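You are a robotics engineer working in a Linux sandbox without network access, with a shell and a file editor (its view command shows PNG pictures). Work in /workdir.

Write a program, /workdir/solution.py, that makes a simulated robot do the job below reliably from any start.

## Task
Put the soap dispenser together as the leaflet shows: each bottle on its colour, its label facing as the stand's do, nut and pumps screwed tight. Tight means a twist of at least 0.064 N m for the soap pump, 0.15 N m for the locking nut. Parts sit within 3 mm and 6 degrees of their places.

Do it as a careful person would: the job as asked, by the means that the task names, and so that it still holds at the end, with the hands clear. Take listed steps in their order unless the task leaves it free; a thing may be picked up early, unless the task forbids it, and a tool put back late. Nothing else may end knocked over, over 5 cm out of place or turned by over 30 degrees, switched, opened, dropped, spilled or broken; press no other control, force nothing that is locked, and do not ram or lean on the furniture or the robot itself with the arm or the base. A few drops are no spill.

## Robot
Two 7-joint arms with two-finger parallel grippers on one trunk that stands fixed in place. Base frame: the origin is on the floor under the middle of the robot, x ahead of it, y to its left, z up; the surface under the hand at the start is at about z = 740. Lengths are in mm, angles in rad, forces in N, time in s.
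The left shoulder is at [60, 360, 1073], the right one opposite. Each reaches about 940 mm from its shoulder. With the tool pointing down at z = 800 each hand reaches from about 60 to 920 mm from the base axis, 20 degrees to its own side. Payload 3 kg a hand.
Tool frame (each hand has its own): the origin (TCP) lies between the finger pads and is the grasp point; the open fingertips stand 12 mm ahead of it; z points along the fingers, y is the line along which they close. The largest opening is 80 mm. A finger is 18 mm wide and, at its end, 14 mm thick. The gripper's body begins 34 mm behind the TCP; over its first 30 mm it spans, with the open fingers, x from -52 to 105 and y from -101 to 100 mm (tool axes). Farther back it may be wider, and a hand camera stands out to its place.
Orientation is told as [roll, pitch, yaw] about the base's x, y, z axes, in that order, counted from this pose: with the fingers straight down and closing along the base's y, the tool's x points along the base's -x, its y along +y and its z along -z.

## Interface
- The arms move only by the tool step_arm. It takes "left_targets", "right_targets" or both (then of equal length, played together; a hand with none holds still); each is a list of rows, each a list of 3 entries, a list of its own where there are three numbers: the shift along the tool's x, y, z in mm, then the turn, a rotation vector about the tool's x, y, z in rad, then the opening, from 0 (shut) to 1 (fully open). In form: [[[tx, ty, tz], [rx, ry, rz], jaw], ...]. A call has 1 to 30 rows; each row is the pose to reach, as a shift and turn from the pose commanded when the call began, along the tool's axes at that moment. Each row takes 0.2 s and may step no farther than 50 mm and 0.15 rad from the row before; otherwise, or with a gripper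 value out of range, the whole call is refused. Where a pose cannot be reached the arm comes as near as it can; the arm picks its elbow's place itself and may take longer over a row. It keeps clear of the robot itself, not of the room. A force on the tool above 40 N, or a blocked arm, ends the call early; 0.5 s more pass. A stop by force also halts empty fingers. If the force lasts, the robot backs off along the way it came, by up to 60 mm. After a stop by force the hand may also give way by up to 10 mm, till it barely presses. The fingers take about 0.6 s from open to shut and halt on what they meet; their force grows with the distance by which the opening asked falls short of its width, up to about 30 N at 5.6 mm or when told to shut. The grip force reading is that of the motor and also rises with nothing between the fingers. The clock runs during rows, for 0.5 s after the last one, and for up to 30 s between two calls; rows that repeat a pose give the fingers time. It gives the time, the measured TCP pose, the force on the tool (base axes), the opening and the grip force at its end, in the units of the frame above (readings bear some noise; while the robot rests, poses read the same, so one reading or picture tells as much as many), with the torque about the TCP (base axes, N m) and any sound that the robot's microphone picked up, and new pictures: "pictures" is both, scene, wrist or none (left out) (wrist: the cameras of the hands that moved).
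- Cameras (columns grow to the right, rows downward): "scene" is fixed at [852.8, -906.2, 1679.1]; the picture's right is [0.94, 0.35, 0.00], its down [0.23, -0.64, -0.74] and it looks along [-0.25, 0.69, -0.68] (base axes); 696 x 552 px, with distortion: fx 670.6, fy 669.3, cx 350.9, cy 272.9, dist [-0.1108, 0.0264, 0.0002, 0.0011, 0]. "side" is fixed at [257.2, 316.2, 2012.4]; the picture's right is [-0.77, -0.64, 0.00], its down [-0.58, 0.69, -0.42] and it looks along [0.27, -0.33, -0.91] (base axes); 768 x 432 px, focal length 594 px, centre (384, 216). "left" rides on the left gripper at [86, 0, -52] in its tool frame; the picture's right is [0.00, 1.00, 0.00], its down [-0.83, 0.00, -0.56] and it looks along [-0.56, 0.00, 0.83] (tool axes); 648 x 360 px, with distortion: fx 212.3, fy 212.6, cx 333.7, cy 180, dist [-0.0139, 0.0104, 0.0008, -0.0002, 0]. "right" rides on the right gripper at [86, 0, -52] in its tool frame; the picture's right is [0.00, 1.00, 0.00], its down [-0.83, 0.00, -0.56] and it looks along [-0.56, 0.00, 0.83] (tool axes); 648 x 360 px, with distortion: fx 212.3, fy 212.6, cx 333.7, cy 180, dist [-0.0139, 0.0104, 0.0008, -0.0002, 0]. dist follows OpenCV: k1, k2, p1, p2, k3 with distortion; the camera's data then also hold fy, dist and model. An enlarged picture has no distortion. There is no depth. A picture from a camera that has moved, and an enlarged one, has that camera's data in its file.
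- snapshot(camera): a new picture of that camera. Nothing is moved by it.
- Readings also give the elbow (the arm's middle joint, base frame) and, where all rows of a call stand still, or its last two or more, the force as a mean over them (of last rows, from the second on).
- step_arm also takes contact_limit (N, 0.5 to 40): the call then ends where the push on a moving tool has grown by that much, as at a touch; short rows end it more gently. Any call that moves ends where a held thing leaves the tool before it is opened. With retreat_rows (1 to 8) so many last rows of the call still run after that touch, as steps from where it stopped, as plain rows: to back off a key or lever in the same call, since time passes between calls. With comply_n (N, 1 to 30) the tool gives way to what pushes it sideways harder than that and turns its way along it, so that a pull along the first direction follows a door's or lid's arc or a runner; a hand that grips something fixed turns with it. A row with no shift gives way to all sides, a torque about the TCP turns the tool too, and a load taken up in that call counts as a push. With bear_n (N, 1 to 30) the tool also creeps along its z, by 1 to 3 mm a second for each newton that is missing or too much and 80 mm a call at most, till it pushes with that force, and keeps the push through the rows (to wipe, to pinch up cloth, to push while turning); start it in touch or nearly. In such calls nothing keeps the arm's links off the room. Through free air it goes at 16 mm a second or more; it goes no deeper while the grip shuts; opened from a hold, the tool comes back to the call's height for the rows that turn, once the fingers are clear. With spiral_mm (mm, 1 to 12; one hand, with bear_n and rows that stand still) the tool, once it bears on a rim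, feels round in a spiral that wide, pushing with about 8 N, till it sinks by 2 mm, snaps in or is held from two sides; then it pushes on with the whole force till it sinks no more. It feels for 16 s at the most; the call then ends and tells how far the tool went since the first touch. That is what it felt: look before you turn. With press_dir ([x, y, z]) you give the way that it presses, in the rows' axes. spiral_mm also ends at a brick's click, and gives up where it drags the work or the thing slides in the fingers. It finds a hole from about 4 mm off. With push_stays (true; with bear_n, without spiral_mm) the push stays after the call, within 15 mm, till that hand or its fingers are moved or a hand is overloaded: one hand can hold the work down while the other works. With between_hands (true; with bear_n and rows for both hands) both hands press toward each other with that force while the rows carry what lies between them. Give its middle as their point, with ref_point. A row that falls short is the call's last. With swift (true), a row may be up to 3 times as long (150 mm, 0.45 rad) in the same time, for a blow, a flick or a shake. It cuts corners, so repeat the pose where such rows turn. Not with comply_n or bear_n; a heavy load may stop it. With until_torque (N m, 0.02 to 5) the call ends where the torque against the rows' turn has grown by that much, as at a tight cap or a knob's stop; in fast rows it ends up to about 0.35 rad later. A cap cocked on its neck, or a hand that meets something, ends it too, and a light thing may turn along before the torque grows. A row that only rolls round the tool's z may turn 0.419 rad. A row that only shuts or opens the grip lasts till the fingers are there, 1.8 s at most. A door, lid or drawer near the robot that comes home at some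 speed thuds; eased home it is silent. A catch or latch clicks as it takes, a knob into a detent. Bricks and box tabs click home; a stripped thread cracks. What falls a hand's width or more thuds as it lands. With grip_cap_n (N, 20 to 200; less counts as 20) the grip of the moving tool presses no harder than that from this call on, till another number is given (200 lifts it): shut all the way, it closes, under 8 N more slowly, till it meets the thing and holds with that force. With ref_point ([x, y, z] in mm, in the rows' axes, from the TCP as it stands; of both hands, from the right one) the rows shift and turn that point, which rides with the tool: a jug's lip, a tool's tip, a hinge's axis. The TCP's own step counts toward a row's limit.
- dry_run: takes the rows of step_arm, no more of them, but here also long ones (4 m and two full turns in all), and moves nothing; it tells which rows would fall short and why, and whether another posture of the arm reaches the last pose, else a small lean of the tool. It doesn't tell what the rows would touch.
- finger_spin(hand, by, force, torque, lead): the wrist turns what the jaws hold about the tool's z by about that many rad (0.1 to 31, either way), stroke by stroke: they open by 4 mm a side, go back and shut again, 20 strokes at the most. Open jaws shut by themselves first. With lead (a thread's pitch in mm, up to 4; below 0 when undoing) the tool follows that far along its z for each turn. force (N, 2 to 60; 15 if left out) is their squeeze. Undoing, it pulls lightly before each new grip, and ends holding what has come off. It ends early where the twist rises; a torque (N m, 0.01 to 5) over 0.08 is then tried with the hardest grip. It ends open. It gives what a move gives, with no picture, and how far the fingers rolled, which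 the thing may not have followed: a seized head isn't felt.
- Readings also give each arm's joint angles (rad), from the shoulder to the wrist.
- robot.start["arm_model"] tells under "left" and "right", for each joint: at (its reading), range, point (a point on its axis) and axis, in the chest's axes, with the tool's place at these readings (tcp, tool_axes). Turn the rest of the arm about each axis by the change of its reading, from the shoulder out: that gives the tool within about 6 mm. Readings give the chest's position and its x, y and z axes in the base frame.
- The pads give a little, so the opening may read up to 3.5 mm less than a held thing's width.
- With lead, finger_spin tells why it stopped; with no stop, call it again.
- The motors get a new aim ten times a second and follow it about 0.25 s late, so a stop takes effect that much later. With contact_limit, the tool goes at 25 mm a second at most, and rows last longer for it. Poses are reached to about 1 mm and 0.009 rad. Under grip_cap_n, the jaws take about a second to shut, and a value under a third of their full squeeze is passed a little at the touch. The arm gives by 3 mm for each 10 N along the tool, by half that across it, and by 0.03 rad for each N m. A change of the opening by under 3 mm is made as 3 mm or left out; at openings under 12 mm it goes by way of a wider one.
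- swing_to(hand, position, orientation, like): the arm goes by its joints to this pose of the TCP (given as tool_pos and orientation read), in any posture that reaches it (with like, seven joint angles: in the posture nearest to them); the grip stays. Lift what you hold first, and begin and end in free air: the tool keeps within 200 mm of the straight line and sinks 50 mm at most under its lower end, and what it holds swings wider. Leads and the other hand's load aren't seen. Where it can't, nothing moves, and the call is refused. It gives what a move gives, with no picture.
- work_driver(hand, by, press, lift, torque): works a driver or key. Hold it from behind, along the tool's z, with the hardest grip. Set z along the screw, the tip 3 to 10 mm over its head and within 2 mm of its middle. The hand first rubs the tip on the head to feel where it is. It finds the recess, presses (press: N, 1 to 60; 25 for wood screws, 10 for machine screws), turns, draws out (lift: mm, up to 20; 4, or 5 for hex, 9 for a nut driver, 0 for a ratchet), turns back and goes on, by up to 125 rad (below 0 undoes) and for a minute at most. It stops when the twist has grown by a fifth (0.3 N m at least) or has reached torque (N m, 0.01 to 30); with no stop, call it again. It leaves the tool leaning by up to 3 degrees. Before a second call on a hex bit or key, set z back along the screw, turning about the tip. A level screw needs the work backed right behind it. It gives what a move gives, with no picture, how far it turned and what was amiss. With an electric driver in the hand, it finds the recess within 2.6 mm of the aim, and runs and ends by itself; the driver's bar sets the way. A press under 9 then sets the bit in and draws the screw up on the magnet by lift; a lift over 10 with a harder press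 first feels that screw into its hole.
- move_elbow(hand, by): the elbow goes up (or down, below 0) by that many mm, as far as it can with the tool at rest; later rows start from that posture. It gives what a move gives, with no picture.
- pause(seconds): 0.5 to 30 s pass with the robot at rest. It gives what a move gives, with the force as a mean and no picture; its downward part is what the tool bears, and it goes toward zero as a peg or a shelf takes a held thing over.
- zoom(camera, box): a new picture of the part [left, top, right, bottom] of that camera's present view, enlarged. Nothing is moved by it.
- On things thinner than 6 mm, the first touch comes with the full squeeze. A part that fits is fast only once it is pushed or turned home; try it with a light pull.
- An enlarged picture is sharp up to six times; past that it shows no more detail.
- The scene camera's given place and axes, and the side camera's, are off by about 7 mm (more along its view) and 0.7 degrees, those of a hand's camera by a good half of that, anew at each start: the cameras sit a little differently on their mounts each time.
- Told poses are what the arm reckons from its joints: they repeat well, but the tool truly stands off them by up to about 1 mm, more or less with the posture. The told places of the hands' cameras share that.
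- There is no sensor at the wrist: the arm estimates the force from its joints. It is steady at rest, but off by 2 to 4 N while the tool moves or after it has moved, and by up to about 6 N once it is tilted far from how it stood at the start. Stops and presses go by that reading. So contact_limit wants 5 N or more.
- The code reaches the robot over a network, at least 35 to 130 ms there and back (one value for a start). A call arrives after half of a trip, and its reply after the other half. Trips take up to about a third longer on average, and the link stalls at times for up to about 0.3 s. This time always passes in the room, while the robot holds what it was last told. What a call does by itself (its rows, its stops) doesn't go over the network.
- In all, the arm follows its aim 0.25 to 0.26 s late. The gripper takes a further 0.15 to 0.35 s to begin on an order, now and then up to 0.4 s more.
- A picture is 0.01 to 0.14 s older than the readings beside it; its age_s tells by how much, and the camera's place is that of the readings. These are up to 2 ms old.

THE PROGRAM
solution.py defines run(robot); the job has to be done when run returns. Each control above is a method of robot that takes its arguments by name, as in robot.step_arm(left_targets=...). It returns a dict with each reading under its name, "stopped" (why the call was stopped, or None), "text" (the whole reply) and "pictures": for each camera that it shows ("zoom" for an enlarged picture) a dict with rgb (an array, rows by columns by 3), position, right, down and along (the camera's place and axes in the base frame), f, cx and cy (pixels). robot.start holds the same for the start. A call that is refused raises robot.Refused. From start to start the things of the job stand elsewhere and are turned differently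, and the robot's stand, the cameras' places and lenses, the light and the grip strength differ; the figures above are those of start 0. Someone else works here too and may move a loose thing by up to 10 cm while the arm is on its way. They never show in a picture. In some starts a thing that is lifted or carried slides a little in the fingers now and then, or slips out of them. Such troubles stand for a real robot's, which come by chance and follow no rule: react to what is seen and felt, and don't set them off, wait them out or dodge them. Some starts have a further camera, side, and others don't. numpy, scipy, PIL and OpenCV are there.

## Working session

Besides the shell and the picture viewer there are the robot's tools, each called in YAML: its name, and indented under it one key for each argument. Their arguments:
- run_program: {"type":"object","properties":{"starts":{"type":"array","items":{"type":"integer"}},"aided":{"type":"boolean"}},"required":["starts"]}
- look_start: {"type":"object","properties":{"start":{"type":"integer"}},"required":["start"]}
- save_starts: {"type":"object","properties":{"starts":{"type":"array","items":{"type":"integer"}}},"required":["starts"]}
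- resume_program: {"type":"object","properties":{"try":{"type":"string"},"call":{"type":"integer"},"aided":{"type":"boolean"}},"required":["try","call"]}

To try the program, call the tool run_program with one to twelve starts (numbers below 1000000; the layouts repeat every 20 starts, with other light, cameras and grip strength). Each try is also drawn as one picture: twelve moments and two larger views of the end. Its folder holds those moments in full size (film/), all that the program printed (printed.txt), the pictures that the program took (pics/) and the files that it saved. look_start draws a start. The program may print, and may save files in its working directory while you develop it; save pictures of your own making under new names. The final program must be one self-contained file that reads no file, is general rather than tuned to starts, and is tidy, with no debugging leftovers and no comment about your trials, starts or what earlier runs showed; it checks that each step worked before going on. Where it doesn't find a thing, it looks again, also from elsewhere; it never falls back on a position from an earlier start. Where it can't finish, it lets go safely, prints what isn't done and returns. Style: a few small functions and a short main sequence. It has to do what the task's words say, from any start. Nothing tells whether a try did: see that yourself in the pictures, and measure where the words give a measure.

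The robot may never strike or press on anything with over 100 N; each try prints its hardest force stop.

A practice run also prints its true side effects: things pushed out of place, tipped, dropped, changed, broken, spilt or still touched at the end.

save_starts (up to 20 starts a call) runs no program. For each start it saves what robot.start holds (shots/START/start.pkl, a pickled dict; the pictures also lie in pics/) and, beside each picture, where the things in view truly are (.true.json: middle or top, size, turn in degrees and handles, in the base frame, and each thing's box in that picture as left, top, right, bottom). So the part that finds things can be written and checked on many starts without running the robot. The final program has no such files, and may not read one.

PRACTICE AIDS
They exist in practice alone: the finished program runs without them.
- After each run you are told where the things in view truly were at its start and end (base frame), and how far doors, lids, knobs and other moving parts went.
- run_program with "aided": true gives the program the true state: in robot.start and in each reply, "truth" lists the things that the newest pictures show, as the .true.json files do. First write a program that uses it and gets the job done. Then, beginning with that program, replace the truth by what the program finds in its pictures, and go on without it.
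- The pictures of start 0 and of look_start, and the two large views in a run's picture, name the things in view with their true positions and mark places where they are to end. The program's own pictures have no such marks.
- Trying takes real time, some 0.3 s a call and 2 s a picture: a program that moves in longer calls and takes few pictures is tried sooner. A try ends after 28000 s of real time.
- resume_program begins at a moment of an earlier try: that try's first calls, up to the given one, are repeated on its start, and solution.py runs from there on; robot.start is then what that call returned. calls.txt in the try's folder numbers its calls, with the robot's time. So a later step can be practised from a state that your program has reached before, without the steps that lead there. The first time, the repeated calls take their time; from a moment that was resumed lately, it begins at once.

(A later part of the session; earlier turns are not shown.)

View /workdir/runs/045_start128/film.png

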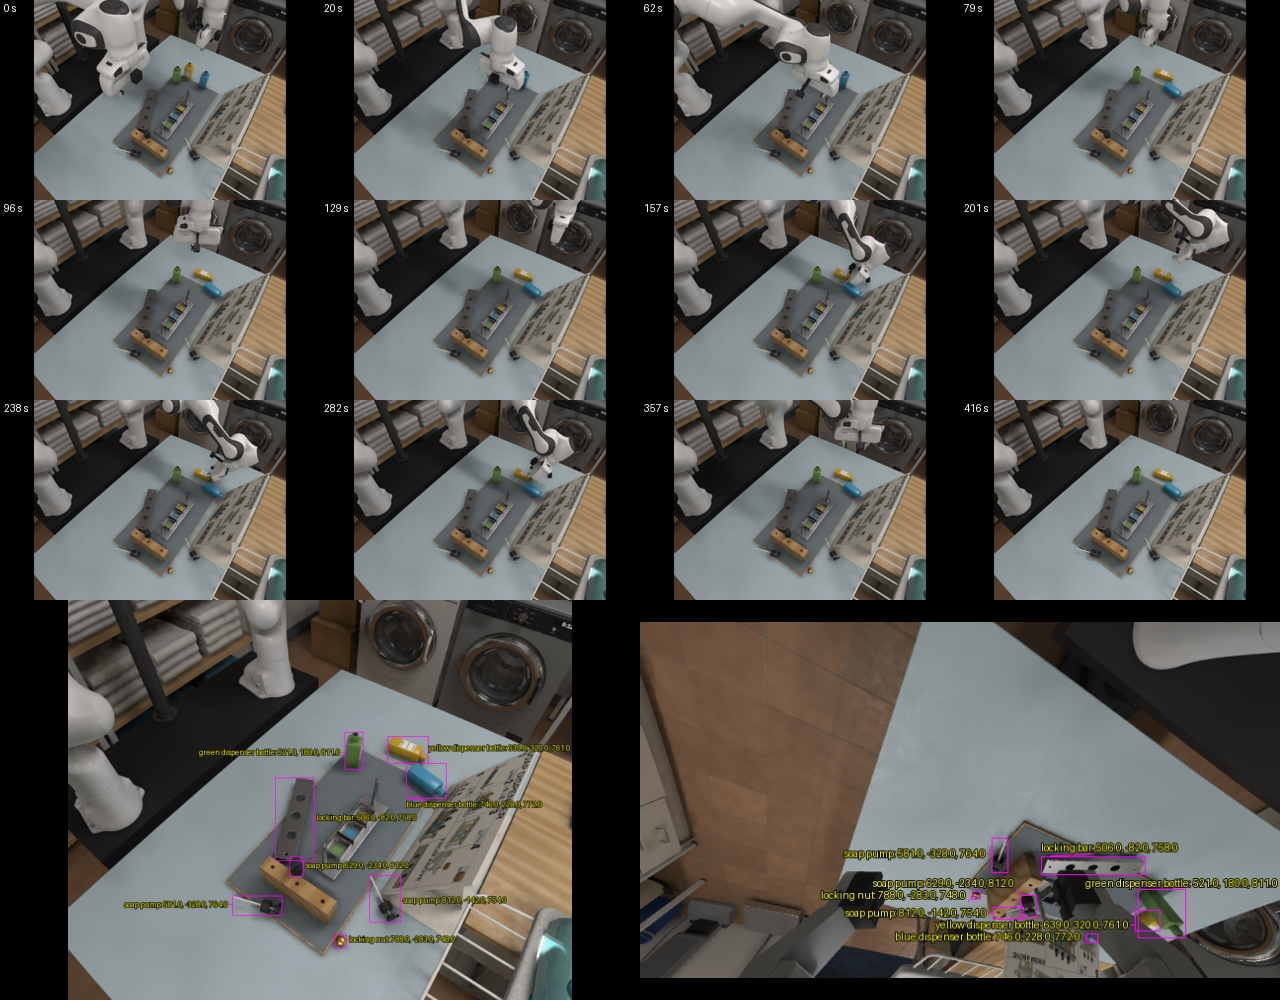

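```bash
cd /workdir && cat src/f_robot.py src/g_bench.py
```

```text
# ---------------------------------------------------------------- an arm

DOWN = spun(Y, np.pi)


class Mishap(Exception):
    """A step didn't go as it should."""


class Arm:
    def __init__(self, robot, readings, name):
        self.robot, self.readings, self.name, self.side = robot, readings, name, 1 if name == "left" else -1
        chest = pose(readings["chest position"], turn_of(np.transpose(readings["chest axes"])))
        self.chain, self.lens = Chain(readings["arm_model"][name], chest), readings["pictures"][name]
        self.camera = inverse(self.T) @ told_pose(self.lens)
        self.mount = pose()     # how the camera truly stands off its told place
        self.aim, self.opening = self.T, 80     # as last asked for
        self.load = None        # what it holds: the pose in the tool's frame, and the prisms
        self.park = pose((330, 560 * self.side, 1080), -0.5 * self.side * Z) @ DOWN

    def read(self, name):
        return np.array(self.readings[f"{self.name}_{name}"], float)

    @property
    def T(self):
        return pose(self.read("tool_pos"), Rotation.from_euler("xyz", self.read("orientation")).as_rotvec()) @ DOWN

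    @property
    def joints(self):
        return self.read("joint angles")

    @property
    def width(self):
        return float(self.read("grip_width"))

    @property
    def twist(self):
        return self.read("torque")[2]

    @property
    def caught(self):
        """Whether more than a part's weight pulls the hand down."""
        return self.read("contact_force")[2] < -11

    @property
    def wound(self):
        return self.chain.wound(self.joints)

    def bodies(self):
        return [(self.T, HAND + fingers(self.width))]

    def balls(self, T):
        return hand_balls(T, self.width, self.load)

    def call(self, control, **arguments):
        try:
            reply = getattr(self.robot, control)(**arguments)
        except self.robot.Refused as refusal:
            raise Mishap(f"the {self.name} arm refused: {refusal}") from refusal
        self.readings.update(reply)
        return reply

    def step(self, rows, **options):
        """Play rows of shift, turn and opening; tells why they stopped early, if they did."""
        rows = [[np.float64(shift).tolist(), np.float64(turn).tolist(), min(float(opening) / 80, 1)] for shift, turn, opening in rows]
        stopped = self.call("step_arm", **{f"{self.name}_targets": rows}, **options)["stopped"]
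        self.aim = self.aim @ pose(*rows[-1][:2])
        if stopped or "bear_n" in options or self.short_of(self.aim) and length(self.read("contact_force")) < 5:
            self.aim = self.T
        return stopped

    def short_of(self, T):
        return length(self.T[:3, 3] - T[:3, 3]) > 3 or length(turn_of(inverse(self.T) @ T)) > 0.05

    def play(self, rows):
        if stopped := self.step(rows):
            raise Mishap(stopped)

    def gliding(self, T, stride):
        """Rows that lead straight to T by that many mm each."""
        way = inverse(self.aim) @ T
        shift, turn = way[:3, 3], turn_of(way)
        count = min(int(max(length(shift) / stride, length(turn) / 0.12)) + 1, 30)
        return [(shift * i / count, turn * i / count, self.opening) for i in range(1, count + 1)]

    def rolling(self, angle, advance=0):
        """Rows that roll the tool clockwise about its axis and advance along it."""
        return [(share * advance * Z, share * angle * Z, self.opening) for share in np.linspace(0, 1, int(abs(angle) / 0.41) + 2)[1:]]

    def move(self, T, stride=30):
        self.play(self.gliding(T, stride))

    def feel(self, T, stride):
        """Go straight toward T as far as the first touch; tells whether there was one."""
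        return self.step(self.gliding(T, stride), contact_limit=7)

    def lower(self, T, stride):
        """Feel down to T from straight above it."""
        self.move(pose((self.aim - T)[2, 3] * Z) @ T, 10)
        self.feel(T, stride)

    def swing(self, T, q, halvings=3):
        """Go by the joints; a swing that goes wide or dips is made in halves."""
        postures = np.linspace(self.joints, q, 9)
        way = self.chain.forward(postures)[0]
        wide, dips = length((way[4] - (self.T + T) / 2)[:3, 3]) > 120, way[:, 2, 3].min() < way[[0, -1], 2, 3].min() - 35
        if halvings and (wide or dips):
            self.swing(way[4], postures[4], halvings - 1)
            return self.swing(T, q, halvings - 1)
        orientation = Rotation.from_matrix((T @ DOWN)[:3, :3]).as_euler("xyz")
        reply = self.call("swing_to", hand=self.name, position=T[:3, 3].tolist(), orientation=orientation.tolist(), like=q.tolist())
        self.aim = self.T if reply["stopped"] or self.short_of(T) else T
        if reply["stopped"]:
            raise Mishap(reply["stopped"])

    def set_jaws(self, opening, **options):
        self.opening = opening
        self.step([(0 * Z, 0 * Z, opening)], **options)

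    def regrip(self, back):
        """Let go, roll back by that angle and take hold again."""
        wide, rows = self.width + 10, self.rolling(-back)
        self.play([(0 * Z, 0 * Z, wide), *((shift, turn, wide) for shift, turn, _ in rows), rows[-1]])

    def spin(self, by, torque):
        """Turn what the jaws hold, stroke by stroke, and let go; tells whether the twist rose to that torque."""
        stopped = self.call("finger_spin", hand=self.name, by=by, force=60, torque=torque)["stopped"]
        self.aim, self.opening = self.T, self.width
        return "torque asked" in (stopped or "")

    def picture(self, low, high, wide=False):
        size = self.lens["rgb"].shape[1::-1]
        box = np.r_[np.clip(low, 0, np.subtract(size, 30)), np.clip(high, 30, size)].astype(int).tolist()
        return View(self.call("zoom", camera=self.name, box=box)["pictures"]["zoom"], self, wide)

    def overview(self, tiled=False):
        """A wide view of what lies under the hand and, if asked, closer views of its quarters."""
        corner, quarter = np.array([self.lens["cx"] - 216, 0]), np.array([216, 120])
        tiles = corner + quarter * grid((0, 1), (0, 1))[:4 * tiled]
        return [self.picture(corner, corner + 2 * quarter, True), *(self.picture(tile, tile + quarter) for tile in tiles)]

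    def look_at_pads(self):
        view = self.look(carry(self.T, PADS.hull))
        view.hand = []
        return view

    def look(self, points, margin=12):
        """A view that just takes in the points."""
        local = carry(inverse(self.T @ self.camera @ self.mount), points)
        pixels = self.lens["f"] * local[:, :2] / local[:, 2:].clip(10) + (self.lens["cx"], self.lens["cy"])
        border = max(margin * self.lens["f"] / np.median(local[:, 2]), 20)
        return self.picture(pixels.min(0) - border, pixels.max(0) + border)


# ---------------------------------------------------------------- the bench

BOARD = TABLE + 10.6
STATIONS = ((-280, 60, 410, 0), (-200, 260, 410, 0), (20, 480, 410, -1.57), (40, 170, 410, -2.97), (-10, 110, 300, -1.57))
NEAR = pose(45 * Z)


@dataclass(eq=False)
class Part:
    name: str
    shape: Shape
    heights: tuple          # over the board, at which its middle is looked for
    T: np.ndarray = None    # as last seen
    place: tuple = None     # where it belongs, in the stand's frame
    lost: bool = True
    aside: bool = False     # whether it has been set out in the open
    pushed: tuple = (0, 0, 0)       # how it was last pushed
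    failures: list = field(default_factory=list)    # the tool's poses in grips that failed

    @property
    def body(self):
        return self.T, self.shape.solids

    @property
    def middle(self):
        return point(self.T, self.shape.middle)

    @property
    def hull(self):
        return carry(self.T, self.shape.hull)

    @property
    def upright(self):
        """Its pose with any lean taken out."""
        return pose(self.middle, np.arctan2(self.T[1, 0], self.T[0, 0]) * Z) @ pose(np.negative(self.shape.middle))


class Bench:
    """What is known of the things on the table, and how the arms get about between them."""

    def __init__(self, robot):
        readings = dict(robot.start)
        self.arms = [Arm(robot, readings, name) for name in ("left", "right")]
        self.board = pose((680, 0, BOARD))      # the middle of the work area, till the board is found
        self.stand, self.leaflet = Part("stand", STAND, (11,)), Part("leaflet", LEAFLET, (2,))
        self.bottles = [Part(f"{colour} bottle", shape, (10, 21, 39, 50)) for colour, shape in BOTTLES.items()]
        self.bar = Part("locking bar", BAR, (15, 4), place=(0, 0, 98.9))
        self.nut = Part("locking nut", NUT, (-2, 7, 16), place=(0, -118, 114))
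        self.pumps = [Part("pump", PUMP, range(7, 100, 9)) for _ in PLACES]
        self.things = [self.stand, self.leaflet, self.bar, *self.bottles, self.nut, *self.pumps]
        self.loose = [*self.bottles, self.bar, self.nut, *self.pumps]     # in the order in which they are fitted

    def bodies(self, *but):
        return [(self.board, GROUND), (self.board, RACK.solids),
                *(thing.body for thing in self.things if not thing.lost and thing not in but)]

    def seat(self, part):
        return self.stand.T @ pose(part.place)

    def join(self, part):
        """Count a fitted part as a piece of the stand from now on."""
        spin = turn_of(inverse(self.stand.T) @ part.upright) * (part.shape is PUMP)
        self.stand.shape = self.stand.shape.joined(part.shape, pose(part.place, spin * Z))
        self.things.remove(part)
        self.loose.remove(part)

    def travel(self, arm, T, q, *but):
        """Swing the arm to a pose in free air, with the other arm out of the way."""
        other = self.arms[arm is self.arms[0]]
        if T is not arm.park:
            self.park(other)
        if arm.T[2, 3] < CLEAR - 20:
            self.rise(arm, 0, *but)
        for via in detour(arm, q, self.bodies(*but) + other.bodies()):
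            arm.swing(arm.chain.forward(via[None])[0][0], via)
        arm.swing(T, q)

    def park(self, arm):
        if length(arm.T[:3, 3] - arm.park[:3, 3]) > 20:
            self.travel(arm, arm.park, arm.chain.solve(arm.park[None])[0][0])

    def hover(self, arm, T, q, *but):
        self.travel(arm, *way_up(arm, T, q, self.bodies(*but)), *but)

    def rise(self, arm, height, *but):
        if height:
            arm.move(pose(height * Z) @ arm.aim, 15)
        arm.move(way_up(arm, arm.aim, arm.joints, self.bodies(*but))[0])

    def visit(self, arm, eyes, yaws):
        """Bring the camera, with the tool pointing down, to the first of these places that it can; tells if it did."""
        tools = pose(eyes, np.multiply.outer(yaws, Z)) @ DOWN @ pose(-arm.camera[:3, 3])
        cost, q = reaching(arm, tools, hand_risk(tools, arm.width, self.bodies()), self.bodies())
        for i in np.flatnonzero(cost < 6)[:1]:
            self.travel(arm, tools[i], q[i])
            return True
        return False

    def stations(self):
        """Bring the cameras to places all round the table; yields the arm, and whether it is high up."""
        for arm in self.arms:
            for x, y, z, yaw in STATIONS:
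                if self.visit(arm, carry(self.board, grid((x, x - 50, x - 100), y * arm.side, z)), yaw * arm.side):
                    yield arm, z > 400

    def look_round(self, centre):
        arm, views = self.arms[int(centre[1] < 0)], []
        for yaw in arm.side * np.array([0.8, -0.45, -1.7, -2.95, -4.2]):
            eyes = centre * (1, 1, 0) + carry(spun(Z, yaw), grid((-200, -140, -80, -30), 0, BOARD + 370))
            if self.visit(arm, eyes, yaw):
                views += [*arm.overview(), arm.look(centre[None], 130)]
        return views

    def look_from_front(self, part):
        arm = min(self.arms, key=lambda arm: length(arm.T[:3, 3] - part.middle))
        return [arm.look(part.hull)] if self.visit(arm, part.middle + grid(-200, 0, (210, 260)), 0) else []

    def find_board(self):
        for arm, _ in self.stations():
            evidence = Evidence(arm.overview(), [])
            T = guesses(WORKPLACE, evidence, grid(np.arange(400, 950, 4), np.arange(-400, 400, 4), BOARD + 11), 2)[0]
            if evidence.of(WORKPLACE, T) > 0.2:
                return T
        raise Mishap("the stand isn't to be seen")

    def survey(self):
        """Find the stand and set the cameras true by it; gives views of the whole table."""
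        for arm in self.arms:
            arm.mount = pose()
        self.board, views, pads = self.find_board(), [], []
        for arm, high in self.stations():
            views += arm.overview(tiled=high)
            pads.append(arm.look_at_pads())
        wide = [view for view in views if view.wide]
        T, share = calibrate(self.board, wide, self.arms, 4, 12)
        if share < 0.4:
            raise Mishap("the stand isn't seen clearly")
        for arm in self.arms:
            zero_on_pads(arm, [view for view in pads if view.arm is arm])
        self.board, _ = calibrate(T, wide, self.arms, 0.01, 2)
        self.stand.T, self.stand.lost = self.board, False
        return views

    def spot(self, thing, views, reach=np.inf):
        """Look for a thing in the views, within reach of where it was; tells whether it is there."""
        step, others = {LEAFLET: 12, BAR: 4, NUT: 7}.get(thing.shape, 9), self.bodies(thing)
        heights = thing.heights if thing.T is None or thing.shape.flat else range(-2, 145, 9)
        spots = carry(self.board, grid(np.arange(120 if thing is self.leaflet else -430, 300, step), np.arange(-600, 600, step), heights))
        if thing.T is not None:
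            spots = spots[length((spots - thing.middle)[:, :2]) < reach]
            spots = spots[abs(distance(spots, others) - 30) < 29]
        T, score = find(thing.shape, views, spots, others, thing.T) if len(spots) else (None, -1)
        if score > 0.08:
            thing.T, thing.lost = self.grounded(thing, T), False
        return not thing.lost

    def spot_at_seat(self, thing, views):
        """Tells whether a thing is at a free seat for its kind, where others hide much of it; that becomes its place."""
        for owner in [part for part in self.loose if part.shape is thing.shape and part.place]:
            T, share = fit(thing.shape, self.seat(owner) @ pose(3 * Z), views, self.bodies(thing))
            if share > thing.shape.crisp + 0.1:
                thing.T, thing.lost, thing.place, owner.place = T, False, owner.place, thing.place
                break
        return not thing.lost

    def grounded(self, thing, T):
        """A pose raised out of the ground, or set down on it if it is just over it with nothing in between."""
        hull = carry(T, PUMP.rims[0] if thing.shape is PUMP else thing.shape.hull)      # a nozzle is seen too roughly to count
        ground, *others = self.bodies(thing)
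        gap = distance(hull, [ground]).min()
        floats = gap < 12 and distance(hull - np.outer((gap / 2, gap), Z)[:, None], others).min() > -1
        return pose(-gap * Z) @ T if gap < 0 or floats or thing is self.stand else T

    def turn_right(self, thing, views):
        """Settle which way round a thing stands; tells how sure that is."""
        thing.T, sure = orient(thing.shape, thing.T, views, self.bodies(thing))
        return sure

    def take_stock(self):
        """Find everything and give each part its place; of the pumps, those that are easier to get at come first."""
        views = self.survey()
        for thing in self.things[1:]:
            self.spot(thing, views)
        for thing in [thing for thing in self.loose if not thing.lost and self.turn_right(thing, views) < 0.3]:
            self.search(thing)
        evidence, paint = Evidence(views, []), grid((0, 6, 11), (-8, 0, 8), 11)
        places = max(permutations(PLACES), key=lambda places: sum(
            evidence.at(colour, carry(self.stand.T, paint + y * Y)).sum() for colour, y in zip(HUES, places)))
        self.loose[-3:] = sorted(self.pumps, key=lambda pump: BLOCKED if pump.lost else access(pump, self.bodies(pump), self.arms))
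        for bottle, y, pump, neck in zip(self.bottles, places, self.loose[-3:], PLACES):
            bottle.place, pump.place = (0, y, 10.4), (0, neck, 41.4)
        return True

    def search(self, thing):
        """Look for a thing round where it was last seen, then all over the table; tells how sure its way round is."""
        thing.lost, thing.aside = True, False
        views = [] if thing.T is None else self.look_round(thing.middle.clip(None, (np.inf, np.inf, BOARD + 60)))
        if not (views and (self.spot(thing, views, 200) or self.spot_at_seat(thing, views))):
            views = [view for arm, high in self.stations() for view in arm.overview(tiled=high)]
            if not self.spot(thing, views):
                self.stand.lost = True
                raise Mishap(f"the {thing.name} isn't to be seen")
        return self.turn_right(thing, views)

    def find_lost(self):
        for thing in self.things:
            if thing.lost:
                self.search(thing)

    def refit(self, part, views):
        """Correct a part's pose by the close views that have it in sight; it is lost if the last doesn't show it there."""
        shape, others = part.shape, self.bodies(part)
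        views = [view for view in views if view.has_in_sight(shape, part.T, others)]
        if views:
            T, share = fit(shape, part.T, views, others, (3, 3, 1.5, 0.06, 0.06, 0.08))
            if part.T[2, 2] > 0.99:
                plumb, plumb_share = fit(shape, part.upright, views, others, (3, 3, 0.2, 1e-4, 1e-4, 0.08))
                T = plumb if plumb_share > share - 0.08 or part is self.stand else T
            part.lost = shown(shape, T, views[-1:], others) < shape.crisp
            if part.lost:
                raise Mishap(f"the {part.name} isn't where it was")
            part.T = self.grounded(part, T)

    def check_stand(self, arm):
        self.refit(self.stand, [arm.look(self.stand.hull)])
```

```bash
cd /workdir && cat src/h_work.py debug.py
```

```text
# ---------------------------------------------------------------- taking and putting

def close_in(bench, arm, part, tool_at, q):
    """Bring the open hand round a part, looking at it on the way; tool_at gives the tool's pose for where the part is.

    Gives the views, or nothing if they show that there is no room for the hand.
    """
    bench.hover(arm, NEAR @ tool_at(), q)
    views = [arm.look(part.hull)]
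    bench.refit(part, views)
    arm.move(NEAR @ tool_at(), 10)
    views.append(arm.look(part.hull))
    bench.refit(part, views)
    tool = tool_at()
    if hand_risk(tool[None], arm.opening, bench.bodies(part))[0] > BLOCKED + 50:
        return bench.rise(arm, 0)
    arm.lower(tool, 5)
    if arm.short_of(tool):
        raise Mishap(f"the hand met something on its way to the {part.name}")
    return views


def take(bench, part, arm, grip):
    """Shut the hand on the part that it stands round, and lift it unless it holds on to the stand."""
    there, held = arm.aim, inverse(grip.holding(inverse(part.T) @ arm.T))
    arm.set_jaws(0)
    if arm.width < 0.8 or abs(arm.width - grip.width) > (4.5 if grip.firm else 12):
        raise Mishap(f"the fingers didn't get hold of the {part.name}")
    arm.move(pose(9 * Z) @ there, 10)
    if arm.caught:
        arm.move(there, 5)
        arm.set_jaws(parting(part, arm.width, True))
        bench.stand.lost = True
        raise Mishap(f"the {part.name} is stuck")
    arm.load = held, part.shape.solids
    bench.rise(arm, 86 if part.shape is PUMP and part.T[2, 2] > 0.7 else 36, part)


def check_load(bench, part, arm):
    """See how the part sits in the fingers now; tells whether it can still be there."""
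    shape, tool, held, others = part.shape, arm.T, arm.load[0], bench.bodies(part)
    part.T = tool @ held
    view = arm.look(part.hull)
    if not view.has_in_sight(shape, part.T, others):
        return True

    def fitted(sunk, slack=(1.5, 0.5, 1.5, 0.01, 0.08, 0.01), spreads=(4, 3, 2, 2, 1.4, 1, 0.7, 0.5, 0.4, 0.4)):
        def slid(step):
            return pose(step[..., :3], step[..., 3:]) @ pose(-sunk * tool[2, :3]) @ held

        step, share = align(shape, [view], lambda step, view: (tool @ slid(step), view.T), slack, spreads, others)
        return slid(step), share

    poses, shares = zip(fitted(0, (0.7, 0.5, 0.7, 0.003, 0.003, 0.003), (1, 0.7, 0.5, 0.4, 0.4)), fitted(0), fitted(5))
    now, clear = poses[np.argmax(np.subtract(shares, (0, 0.04, 0.07)))], max(shares) > 0.8 * shape.crisp
    if clear and length(carry(tool @ now, shape.hull) - part.hull).max() > 1.5:
        part.T, arm.load = tool @ now, (now, shape.solids)
    return clear


def put(bench, part, arm, goal, q, fitting):
    """Set the held part down at the goal, let go and look at it. A goal on the stand goes with the stand."""
    on_stand = inverse(bench.stand.T) @ goal

    def tool_at_goal():
        if not check_load(bench, part, arm) and fitting or arm.width < 0.8:
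            raise Mishap(f"the {part.name} has slipped")
        if fitting:
            bench.check_stand(arm)
        return bench.stand.T @ on_stand @ inverse(arm.load[0])

    above = pose(105 * Z) if fitting and part.shape is PUMP else NEAR
    bench.hover(arm, above @ goal @ inverse(arm.load[0]), q, part)
    arm.move(above @ tool_at_goal(), 12)
    tool = tool_at_goal()
    arm.lower(pose((-2.5 if fitting else -7) * Z) @ tool, 3.5)
    if fitting and arm.T[2, 3] > tool[2, 3] + 3.2:
        tool = tool_at_goal()
        arm.step([(0 * Z, 0 * Z, 0)] * 3, bear_n=8, spiral_mm=4, press_dir=(-arm.T[2, :3]).tolist())
        if arm.T[2, 3] > tool[2, 3] + 3.2:
            bench.stand.lost = True
            raise Mishap(f"the {part.name} doesn't go in")
    part.T, arm.load = arm.T @ arm.load[0], None
    arm.set_jaws(parting(part, arm.width, fitting))
    withdraw(bench, part, arm)
    if fitting:
        bench.check_stand(arm)


def back_off(bench, arm):
    """Take the open hand a little away from a part. If it catches on it, it goes back and opens wider."""
    there = arm.aim
    for _ in range(3):
        arm.move(way_out(arm, bench.bodies()), 10)
        if not arm.caught:
            return arm.move(pose(20 * Z) @ arm.aim)
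        arm.move(there, 5)
        arm.set_jaws(arm.opening + 6)
    raise Mishap("the hand is caught")


def withdraw(bench, part, arm):
    """Leave a part, looking at it on the way."""
    back_off(bench, arm)
    views = [arm.look(part.hull)]
    bench.rise(arm, 0)
    views.append(arm.look(part.hull))
    bench.refit(part, views)
    T, sure = orient(part.shape, part.T, views, bench.bodies(part))
    if sure > 0.6 and part.shape is not NUT:
        part.T = T


def recover(bench, part, arm, origin, q):
    """After a mishap, put back what the hand still holds and leave it empty in free air."""
    arm.set_jaws(arm.opening)
    if arm.load and arm.width > 0.8:
        try:
            bench.rise(arm, max(0, CLEAR - 20 - carry(arm.T @ arm.load[0], part.shape.hull)[:, 2].min()), part)
            return put(bench, part, arm, origin, q, False)
        except Mishap:
            if arm.load:
                arm.feel(pose(-200 * Z) @ arm.T, 7)
    if arm.load:
        part.T, arm.load = arm.T @ arm.load[0], None
    arm.set_jaws(max(arm.opening, arm.width + 9 * (arm.opening == 0)))
    bench.rise(arm, np.clip(CLEAR - arm.T[2, 3], 0, 45))


def relocate(bench, part, move, fitting):
    take(bench, part, move.arm, move.grip)
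    put(bench, part, move.arm, move.goal, move.postures[1], fitting)


def push(bench, part, move):
    """Spread the fingers that stand behind a part; where it ends up has to be seen anew."""
    move.arm.play([(0 * Z, 0 * Z, opening) for opening in np.linspace(move.grip.opening, 80, 7)[1:]])
    move.arm.set_jaws(move.grip.opening)
    part.T, part.pushed, part.lost = move.goal, (move.goal - part.T)[:3, 3], True
    bench.rise(move.arm, 45)


def carry_out(bench, part, move, action, *arguments):
    """Bring the hand to a part as planned and act on it; tells whether there was a plan to try."""
    if move:
        arm, grip, origin = move.arm, move.grip, part.T
        arm.set_jaws(grip.opening, grip_cap_n=200)
        try:
            if close_in(bench, arm, part, lambda: part.T @ grip.taking, move.postures[0]):
                origin = part.T
                action(bench, part, move, *arguments)
        except Mishap:
            part.failures.append(origin @ grip.taking)
            recover(bench, part, arm, origin, move.postures[0])
            part.lost = True
            raise
    return bool(move)


def shift(bench, part, goals, fitting):
    """Move a part to the handiest of the goals; tells whether there was a way to try."""
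    return carry_out(bench, part, plan_move(part, goals, bench.bodies(part), bench.arms, fitting), relocate, fitting)


def set_out(bench, part):
    """Move a part to an open place. If the hand can't get at it, move a loose part that lies near, or else push it."""
    near = [thing for thing in bench.loose if thing is part or length(thing.middle - part.middle) < 220 and not thing.aside]
    for thing in sorted(near, key=lambda thing: length(thing.middle - part.middle)):
        for tilt in np.radians({PUMP: [90], BAR: [0], NUT: [0, 105, 180]}.get(thing.shape, [0, 90])):
            if shift(bench, thing, resting_places(thing, bench.board, bench.bodies(thing), tilt), False):
                thing.aside = True
                return
    if not carry_out(bench, part, plan_push(part, bench.bodies(part), bench.arms), push):
        part.lost = True
        raise Mishap(f"the hand can't get at the {part.name}")


def sits_at(part, goals, play=0.0):
    """Whether a part is at one of the goals, or at most by the play below it. A thread leaves no doubt sideways."""
    ends, leeway = (np.array([part.shape.middle]), (8, 8, 3.5)) if part.shape in THREADS else (part.shape.hull, 3.5)
    off = carry(part.T, ends) - carry(goals, ends)
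    off[..., 2] -= off[..., 2].clip(-play, 0)
    return not part.lost and part.T[2, 2] > 0.99 and length(off / leeway).mean(1).min() < 1


def bring(bench, part, goals, play=0.0):
    """Make one move that brings a part nearer to one of the goals; tells whether it is there."""
    if not sits_at(part, bench.seat(part) @ goals, play) and not shift(bench, part, bench.seat(part) @ goals, True):
        set_out(bench, part)
    return sits_at(part, bench.seat(part) @ goals, play)


# ---------------------------------------------------------------- screwing

@dataclass
class Thread:
    turns: int
    stroke: float       # how far the hand goes back for a new grip
    height: float       # of the tool on the part
    width: float
    passing: float      # the opening at which the pads pass all of the part
    squeeze: float      # N
    tight: float        # N m, with a margin over what is asked


THREADS = {NUT: Thread(6, 1.5 * np.pi, 13.3, 24, 38, 200, 0.35), PUMP: Thread(2, np.pi, 89.5, 30, 52, 20, 0.12)}
TRAVEL = 6      # how far a nut or a pump goes down its thread
OVERTURN = 0.33     # how far past its whole turns a pump ends up
WRIST = 2.4     # how far the wrist is turned from the middle of its range


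def aim_nozzle(arm, angle):
    """Ease a pump off its thread, spin it clockwise and set it back: it ends up pointing the way it is set on."""
    rest, goal = arm.aim[2, 3], wrapped(arm.wound + angle)
    arm.play(arm.rolling(-0.1, -3) + arm.rolling(-0.4, -3))
    if arm.T[2, 3] < rest + 1.5:
        arm.play(arm.rolling(-0.3))
    if arm.T[2, 3] > rest + 1.5:
        arm.play(arm.rolling(0, -4))
        arm.play(arm.rolling(goal - arm.wound))
    arm.play(arm.rolling(0, arm.aim[2, 3] - rest))


def check_hold(arm, thread):
    if abs(arm.width - thread.width) > 3:
        raise Mishap("the fingers have lost their hold")


def run_down(arm, thread, lowest):
    """Turn the held part in quick strokes till just short of the thread's end, or till it hardly turns twice running."""
    whole, stops = 2 * np.pi * thread.turns, 0
    left = whole - 0.15
    while left > 0.05 and stops < 2:
        if WRIST - arm.wound < min(left, 0.8):
            arm.regrip(thread.stroke)
        check_hold(arm, thread)
        before, stroke = arm.wound, min(left, WRIST + 0.2 - arm.wound)
        advance = np.clip(arm.aim[2, 3] - lowest, 0, TRAVEL * stroke / whole)
        stopped = arm.step(arm.rolling(stroke, advance), until_torque=0.25)
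        turned = arm.wound - before if stopped else stroke
        left, stops = left - turned, stops + 1 if stopped and turned < 0.6 else 0


def tighten_nut(arm, thread, lowest):
    """Take the nut as deep as the bar allows and twist it home; tells whether it bore the torque twice.

    Where the pads slip first, the margin on that torque is cut down, and a last twist gives all that they can.
    """
    arm.set_jaws(thread.width + 10)
    arm.play(arm.rolling(min(0, -arm.wound)))
    centre, torque, borne = (*arm.aim[:2, 3], lowest), thread.tight, 0

    def bears(angle, twist):
        arm.move(pose(centre - arm.aim[:3, 3]) @ arm.aim)
        return arm.spin(angle, twist)

    for _ in range(6):
        if not bears(np.pi, torque):
            torque = max(0.78 * torque, 0.6 * thread.tight)
        elif (borne := borne + 1) == 2:
            break
    if torque < thread.tight:
        bears(1.2, thread.tight)
    return borne == 2


def tighten_pump(arm, thread):
    """Twist the pump by small steps till the torque rises, and let go; tells whether the torque let go of was enough."""
    readings = [arm.twist]
    while arm.twist - min(readings[-8:]) < thread.tight + 0.07 and len(readings) < 24:
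        if arm.wound > WRIST + (0.3 if len(readings) > 1 else -0.7):
            arm.regrip(np.pi)
        check_hold(arm, thread)
        arm.play(arm.rolling(0.06))
        readings.append(arm.twist)
    arm.set_jaws(thread.width + 14)
    return readings[-1] - arm.twist > thread.tight


def screw_home(arm, part, thread, lowest):
    for attempt in range(4):
        if attempt % 2 == 0:
            run_down(arm, thread, lowest)
        if tighten_nut(arm, thread, lowest) if part.shape is NUT else tighten_pump(arm, thread):
            return
        arm.set_jaws(0)
    raise Mishap(f"the {part.name} doesn't get tight")


def plan_screwing(bench, part, thread):
    """The best arm to screw a part, its tool's pose in the part's frame, and its posture."""
    holds = pose(thread.height * Z) @ attitudes(ROUND[::2], 180)
    tools, options = part.upright @ holds, []
    for arm in bench.arms:
        cost, q = reaching(arm, tools, hand_risk(tools, thread.passing, bench.bodies()) + shunning(part, tools), bench.bodies())
        cost += 0.3 * arm.chain.wound(q) + length(arm.T[:3, 3] - part.middle) / 300
        options.append((cost.min(), arm, holds[cost.argmin()], q[cost.argmin()]))
    return min(options, key=lambda option: option[0])[1:]


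def open_up(bench, arm, opening):
    """Roll the hand round the part it has let go of to where it has most room, and open it that wide."""
    rolls = -np.sign(arm.wound) * np.radians(ROUND[:12])
    cost = hand_risk(arm.aim @ spun(Z, rolls), opening, bench.bodies()) + abs(rolls) / 4
    arm.play(arm.rolling(rolls[cost.argmin()]))
    arm.set_jaws(opening)


def screw(bench, part):
    """Screw down a nut or a pump that rests on its thread; tells whether it is tight and at its seat."""
    thread, seat = THREADS[part.shape], bench.seat(part)
    arm, hold, q = plan_screwing(bench, part, thread)
    arm.set_jaws(thread.passing, grip_cap_n=thread.squeeze)

    def tool_at():
        return pose(max(0, (seat - part.upright)[2, 3]) * Z) @ part.upright @ hold

    try:
        if not (views := close_in(bench, arm, part, tool_at, q)):
            raise Mishap(f"there is no room for the hand at the {part.name}")
        arm.set_jaws(0)
        if part.shape is PUMP and part.T[2, 3] > seat[2, 3] + TRAVEL / 2:
            bench.turn_right(part, views)
            aim_nozzle(arm, turn_of(inverse(seat) @ part.upright)[2] - OVERTURN)
        screw_home(arm, part, thread, seat[2, 3] + thread.height)
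        bench.stand.T = pose((arm.T - seat)[:3, 3] * (1, 1, 0)) @ bench.stand.T     # it slides along with the hand
        part.T = bench.seat(part)
        open_up(bench, arm, thread.passing)
        withdraw(bench, part, arm)
        bench.check_stand(arm)
    except Mishap:
        part.failures.append(tool_at())
        arm.set_jaws(thread.passing - 4)
        back_off(bench, arm)
        bench.stand.lost = True
        raise
    return sits_at(part, bench.seat(part)[None])


# ---------------------------------------------------------------- the job

def make_way(bench, part):
    """Set a part out now if those that are fitted before it would bar the way to it; tells whether it is free."""
    bench.find_lost()
    earlier = bench.loose[:bench.loose.index(part)]
    bare = bench.bodies(part, *earlier)
    later = access(part, bare + [(bench.seat(other), other.shape.solids) for other in earlier], bench.arms)
    if later < 12 or later < min(access(part, bare, bench.arms) + 5, BLOCKED):
        return True
    set_out(bench, part)
    return False


def install(bench, part):
    """Take the next step in fitting a part; tells whether it is done."""
    bench.find_lost()
    if part.shape in THREADS:
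        return bring(bench, part, pose(TRAVEL * Z) @ attitudes(ROUND), TRAVEL) and screw(bench, part)
    if part.shape is BAR:
        return bring(bench, part, attitudes((0, 180)))
    return (bring(bench, part, attitudes(0))
            and (bench.turn_right(part, bench.look_from_front(part)) > 0.3 or bench.search(part) > 0.3)
            and sits_at(part, bench.seat(part)[None]))


def persist(name, tries, step, *arguments):
    """Repeat a step till it tells that it is done, unless it keeps meeting the same trouble."""
    troubles = ["it takes too many moves"]
    for _ in range(tries):
        try:
            if step(*arguments):
                return
        except Mishap as mishap:
            troubles.append(str(mishap))
            if troubles[-8:] == 8 * troubles[-1:]:
                break
    raise Mishap(f"at the {name}: {troubles[-1]}")


def run(robot):
    bench = Bench(robot)
    try:
        persist("first look", 3, bench.take_stock)
        for part in bench.loose[1:]:
            with suppress(Mishap):
                persist(part.name, 6, make_way, bench, part)
        for part in list(bench.loose):
            persist(part.name, 24, install, bench, part)
            bench.join(part)
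        print("The dispenser is assembled.")
    except Mishap as mishap:
        print(f"Stopped {mishap}. Not fitted: {', '.join(part.name for part in bench.loose)}.")
    for arm in bench.arms:
        with suppress(Mishap):
            bench.park(arm)


# ================= development only
import time as _time, traceback as _tb, pickle as _pk, sys as _sys
np.set_printoptions(suppress=True, linewidth=250, precision=1)
_S = dict(t=0, n=0, truth=[], views=[], bench=None)
_F = open('log.txt', 'w')
def _log(*a): print(f"{_S['t']:.0f}", *a, file=_F, flush=True)
def _d(A, B, mid=(0, 0, 0)): return f"d{point(B, mid) - point(A, mid)} r{np.degrees(turn_of(B @ inverse(A)))}"
def _p(T, mid=(0, 0, 0)): return f"{point(T, mid)} tilt{np.degrees(np.arccos(T[2, 2].clip(-1, 1))):.0f} yaw{np.degrees(np.arctan2(T[1, 0], T[0, 0])):.0f}"
def _tr(part):
    key = part.name.split()[0] if 'bottle' in part.name else part.name.split()[-1]
    c = [t for t in _S['truth'] if key in t['name']]
    if not c or part.T is None: return ''
    t = min(c, key=lambda t: length(part.middle - t['centre']))
    return f"TRUE {t['centre']} y{t['yaw']:.0f} t{t['tilt']:.0f}"
_call = Arm.call
def call(self, control, **k):
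    try: r = _call(self, control, **k)
    except Mishap as e: _log('REFUSED', control, str(e)[:300]); raise
    _S['t'] = r.get('time_s', _S['t']); _S['n'] += 1
    if control == 'zoom': _S['truth'] = r.get('truth', [])
    else:
        extra = [l[:200] for l in r['text'].split('\n') if not l.startswith(('left_', 'right_', 'chest', 'time')) and 'joints allow' not in l]
        o = {a: b for a, b in k.items() if a in ('contact_limit', 'until_torque', 'spiral_mm')}
        _log(' .', _S['n'], self.name[0], control[:5], len(k.get(self.name + '_targets', [])), *o, self.T[:3, 3], 'e', self.T[:3, 3] - ((self.aim @ pose(*k[self.name + '_targets'][-1][:2]))[:3, 3] if control == 'step_arm' else k.get('position', self.T[:3, 3])), 'F', self.read('contact_force'), 'Tz', self.read('torque')[2], 'w', self.width, 'g%.0f' % self.read('finger_force'), 'j7 %.1f' % self.joints[6], *extra)
    return r
Arm.call = call
_vi = View.__init__
def vi(self, picture, arm, wide):
    _vi(self, picture, arm, wide); self.n = len(_S['views'])
    _S['views'].append(dict({k: v for k, v in picture.items() if k != 'rgb'}, hand=arm.name, wide=wide, tool=arm.T, width=arm.width, truth=_S['truth'], call=_S['n'],
                            things=[(t.T, t.lost or t not in _S['bench'].things) for t in _S['all']], stand=(_S['bench'].stand.T, _S['bench'].stand.shape.solids, _S['bench'].stand.shape.edges), load=arm.load and arm.load[0]))
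View.__init__ = vi
_mi = Mishap.__init__
def mi(self, *a): _mi(self, *a); _log('MISHAP', *a)
Mishap.__init__ = mi
def _wrap(owner, name, after=None, before=None):
    f = owner[name] if isinstance(owner, dict) else getattr(owner, name)
    def g(*a, **k):
        b = before(*a) if before else None; t = _time.process_time()
        r = f(*a, **k); _S['cpu'] = _time.process_time() - t
        if after: after(r, b, *a)
        return r
    owner.__setitem__(name, g) if isinstance(owner, dict) else setattr(owner, name, g)
_G = globals()
_wrap(Bench, '__init__', lambda r, b, s, robot: _S.update(bench=s, all=s.things[1:]))
_wrap(_G, 'align', lambda r, b, *a: _S.update(share=round(float(r[1]), 2), step=r[0], hist=_S.get('hist', [])[-4:] + [(r[0], round(float(r[1]), 2))]))
_wrap(_G, 'find', lambda r, b, *a: _S.update(score=round(float(r[1]), 2)))
_wrap(_G, 'calibrate', lambda r, b, T, v, arms, *a: _log('calibrate', _p(r[0]), _d(T, r[0]), round(r[1], 2), [a.mount[:3, 3] for a in arms], len(v)))
_wrap(_G, 'zero_on_pads', lambda r, b, *a: _log('pads', np.round(_S['step'], 2).tolist(), _S['share']))
_wrap(Bench, 'spot', lambda r, b, s, t, *a: _log('spot', t.name, r, _S['score'], t.T is not None and _p(t.T, t.shape.middle), 'cpu %.1f' % _S['cpu']))
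_wrap(_G, 'orient', lambda r, b, sh, T, *a: _log('orient', _p(r[0], sh.middle), 'sure %.2f' % r[1]))
_wrap(Bench, 'search', None, lambda s, t: _log('SEARCH', t.name))
_wrap(_G, 'plan_move', lambda m, b, p, g, bo, ar, fit_: _log('plan', p.name, 'fit' if fit_ else 'stage', len(g), 'cpu %.1f' % _S['cpu'], m and f"{m.arm.name} w{m.grip.width:.0f} tilt{np.degrees(np.arccos(-(p.T @ m.grip.taking)[2, 2])):.0f}>{np.degrees(np.arccos(-(m.goal @ m.grip.T)[2, 2].clip(-1,1))):.0f} off{m.grip.off * (1, 1, 1, 57, 57, 57)} cost {m.cost:.1f} to {_p(m.goal, p.shape.middle)}"))
_rf = Bench.refit
def rf(s, p, v):
    T = p.T
    try: _rf(s, p, v)
    finally: _log('refit', _sys._getframe(1).f_code.co_name, p.name, 'v', [x.n for x in v], 'share', _S['share'], _p(p.T, p.shape.middle), _d(T, p.T, p.shape.middle), _tr(p))
Bench.refit = rf
_wrap(_G, 'check_load', lambda v, b, s, p, a: _log('inhand', p.name, 'v', len(_S['views']) - 1, 'share', _S['hist'][-2][1], _S['share'], _S['hist'][-1][0] * (1, 1, 1, 57, 57, 57), 'kept' if b is a.load else 'UPDATED', _p(p.T, p.shape.middle), _tr(p)), lambda s, p, a: a.load)
_wrap(Bench, 'spot_at_seat', lambda r, b, s, t, *a: _log('atseat', t.name, r, _S['share']))
for _n in ('tighten_nut', 'tighten_pump'): _wrap(_G, _n, lambda r, b, *a: _log('TIGHTEN', r))
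_wrap(_G, 'screw', lambda r, b, s, p: _log('screwed', p.name, r, _tr(p)))
_wrap(_G, 'install', lambda r, b, s, p: (_log('INSTALL', p.name, r), _dump()))
def _dump():
    b = _S['bench']; _pk.dump(dict(views=_S['views'], stand=b.board, mounts={a.name: a.mount for a in b.arms}), open('V.pkl', 'wb'))
_run = run
def run(robot):
    try: _run(robot)
    except Exception: _log(_tb.format_exc()); print(_tb.format_exc()[-100:])
    _dump(); print('t', _S['t'], 'calls', _S['n'], 'mishaps', open('log.txt').read().count('MISHAP'))
_wrap(_G, 'plan_push', lambda m, b, p, *a: _log('plan', p.name, 'push', 0, 'cpu %.1f' % _S['cpu'], m and f"{m.arm.name} wP way{(m.goal - p.T)[:2, 3]} open{m.grip.opening:.0f} cost {m.cost:.1f} from {_p(p.T, p.shape.middle)}"))
```

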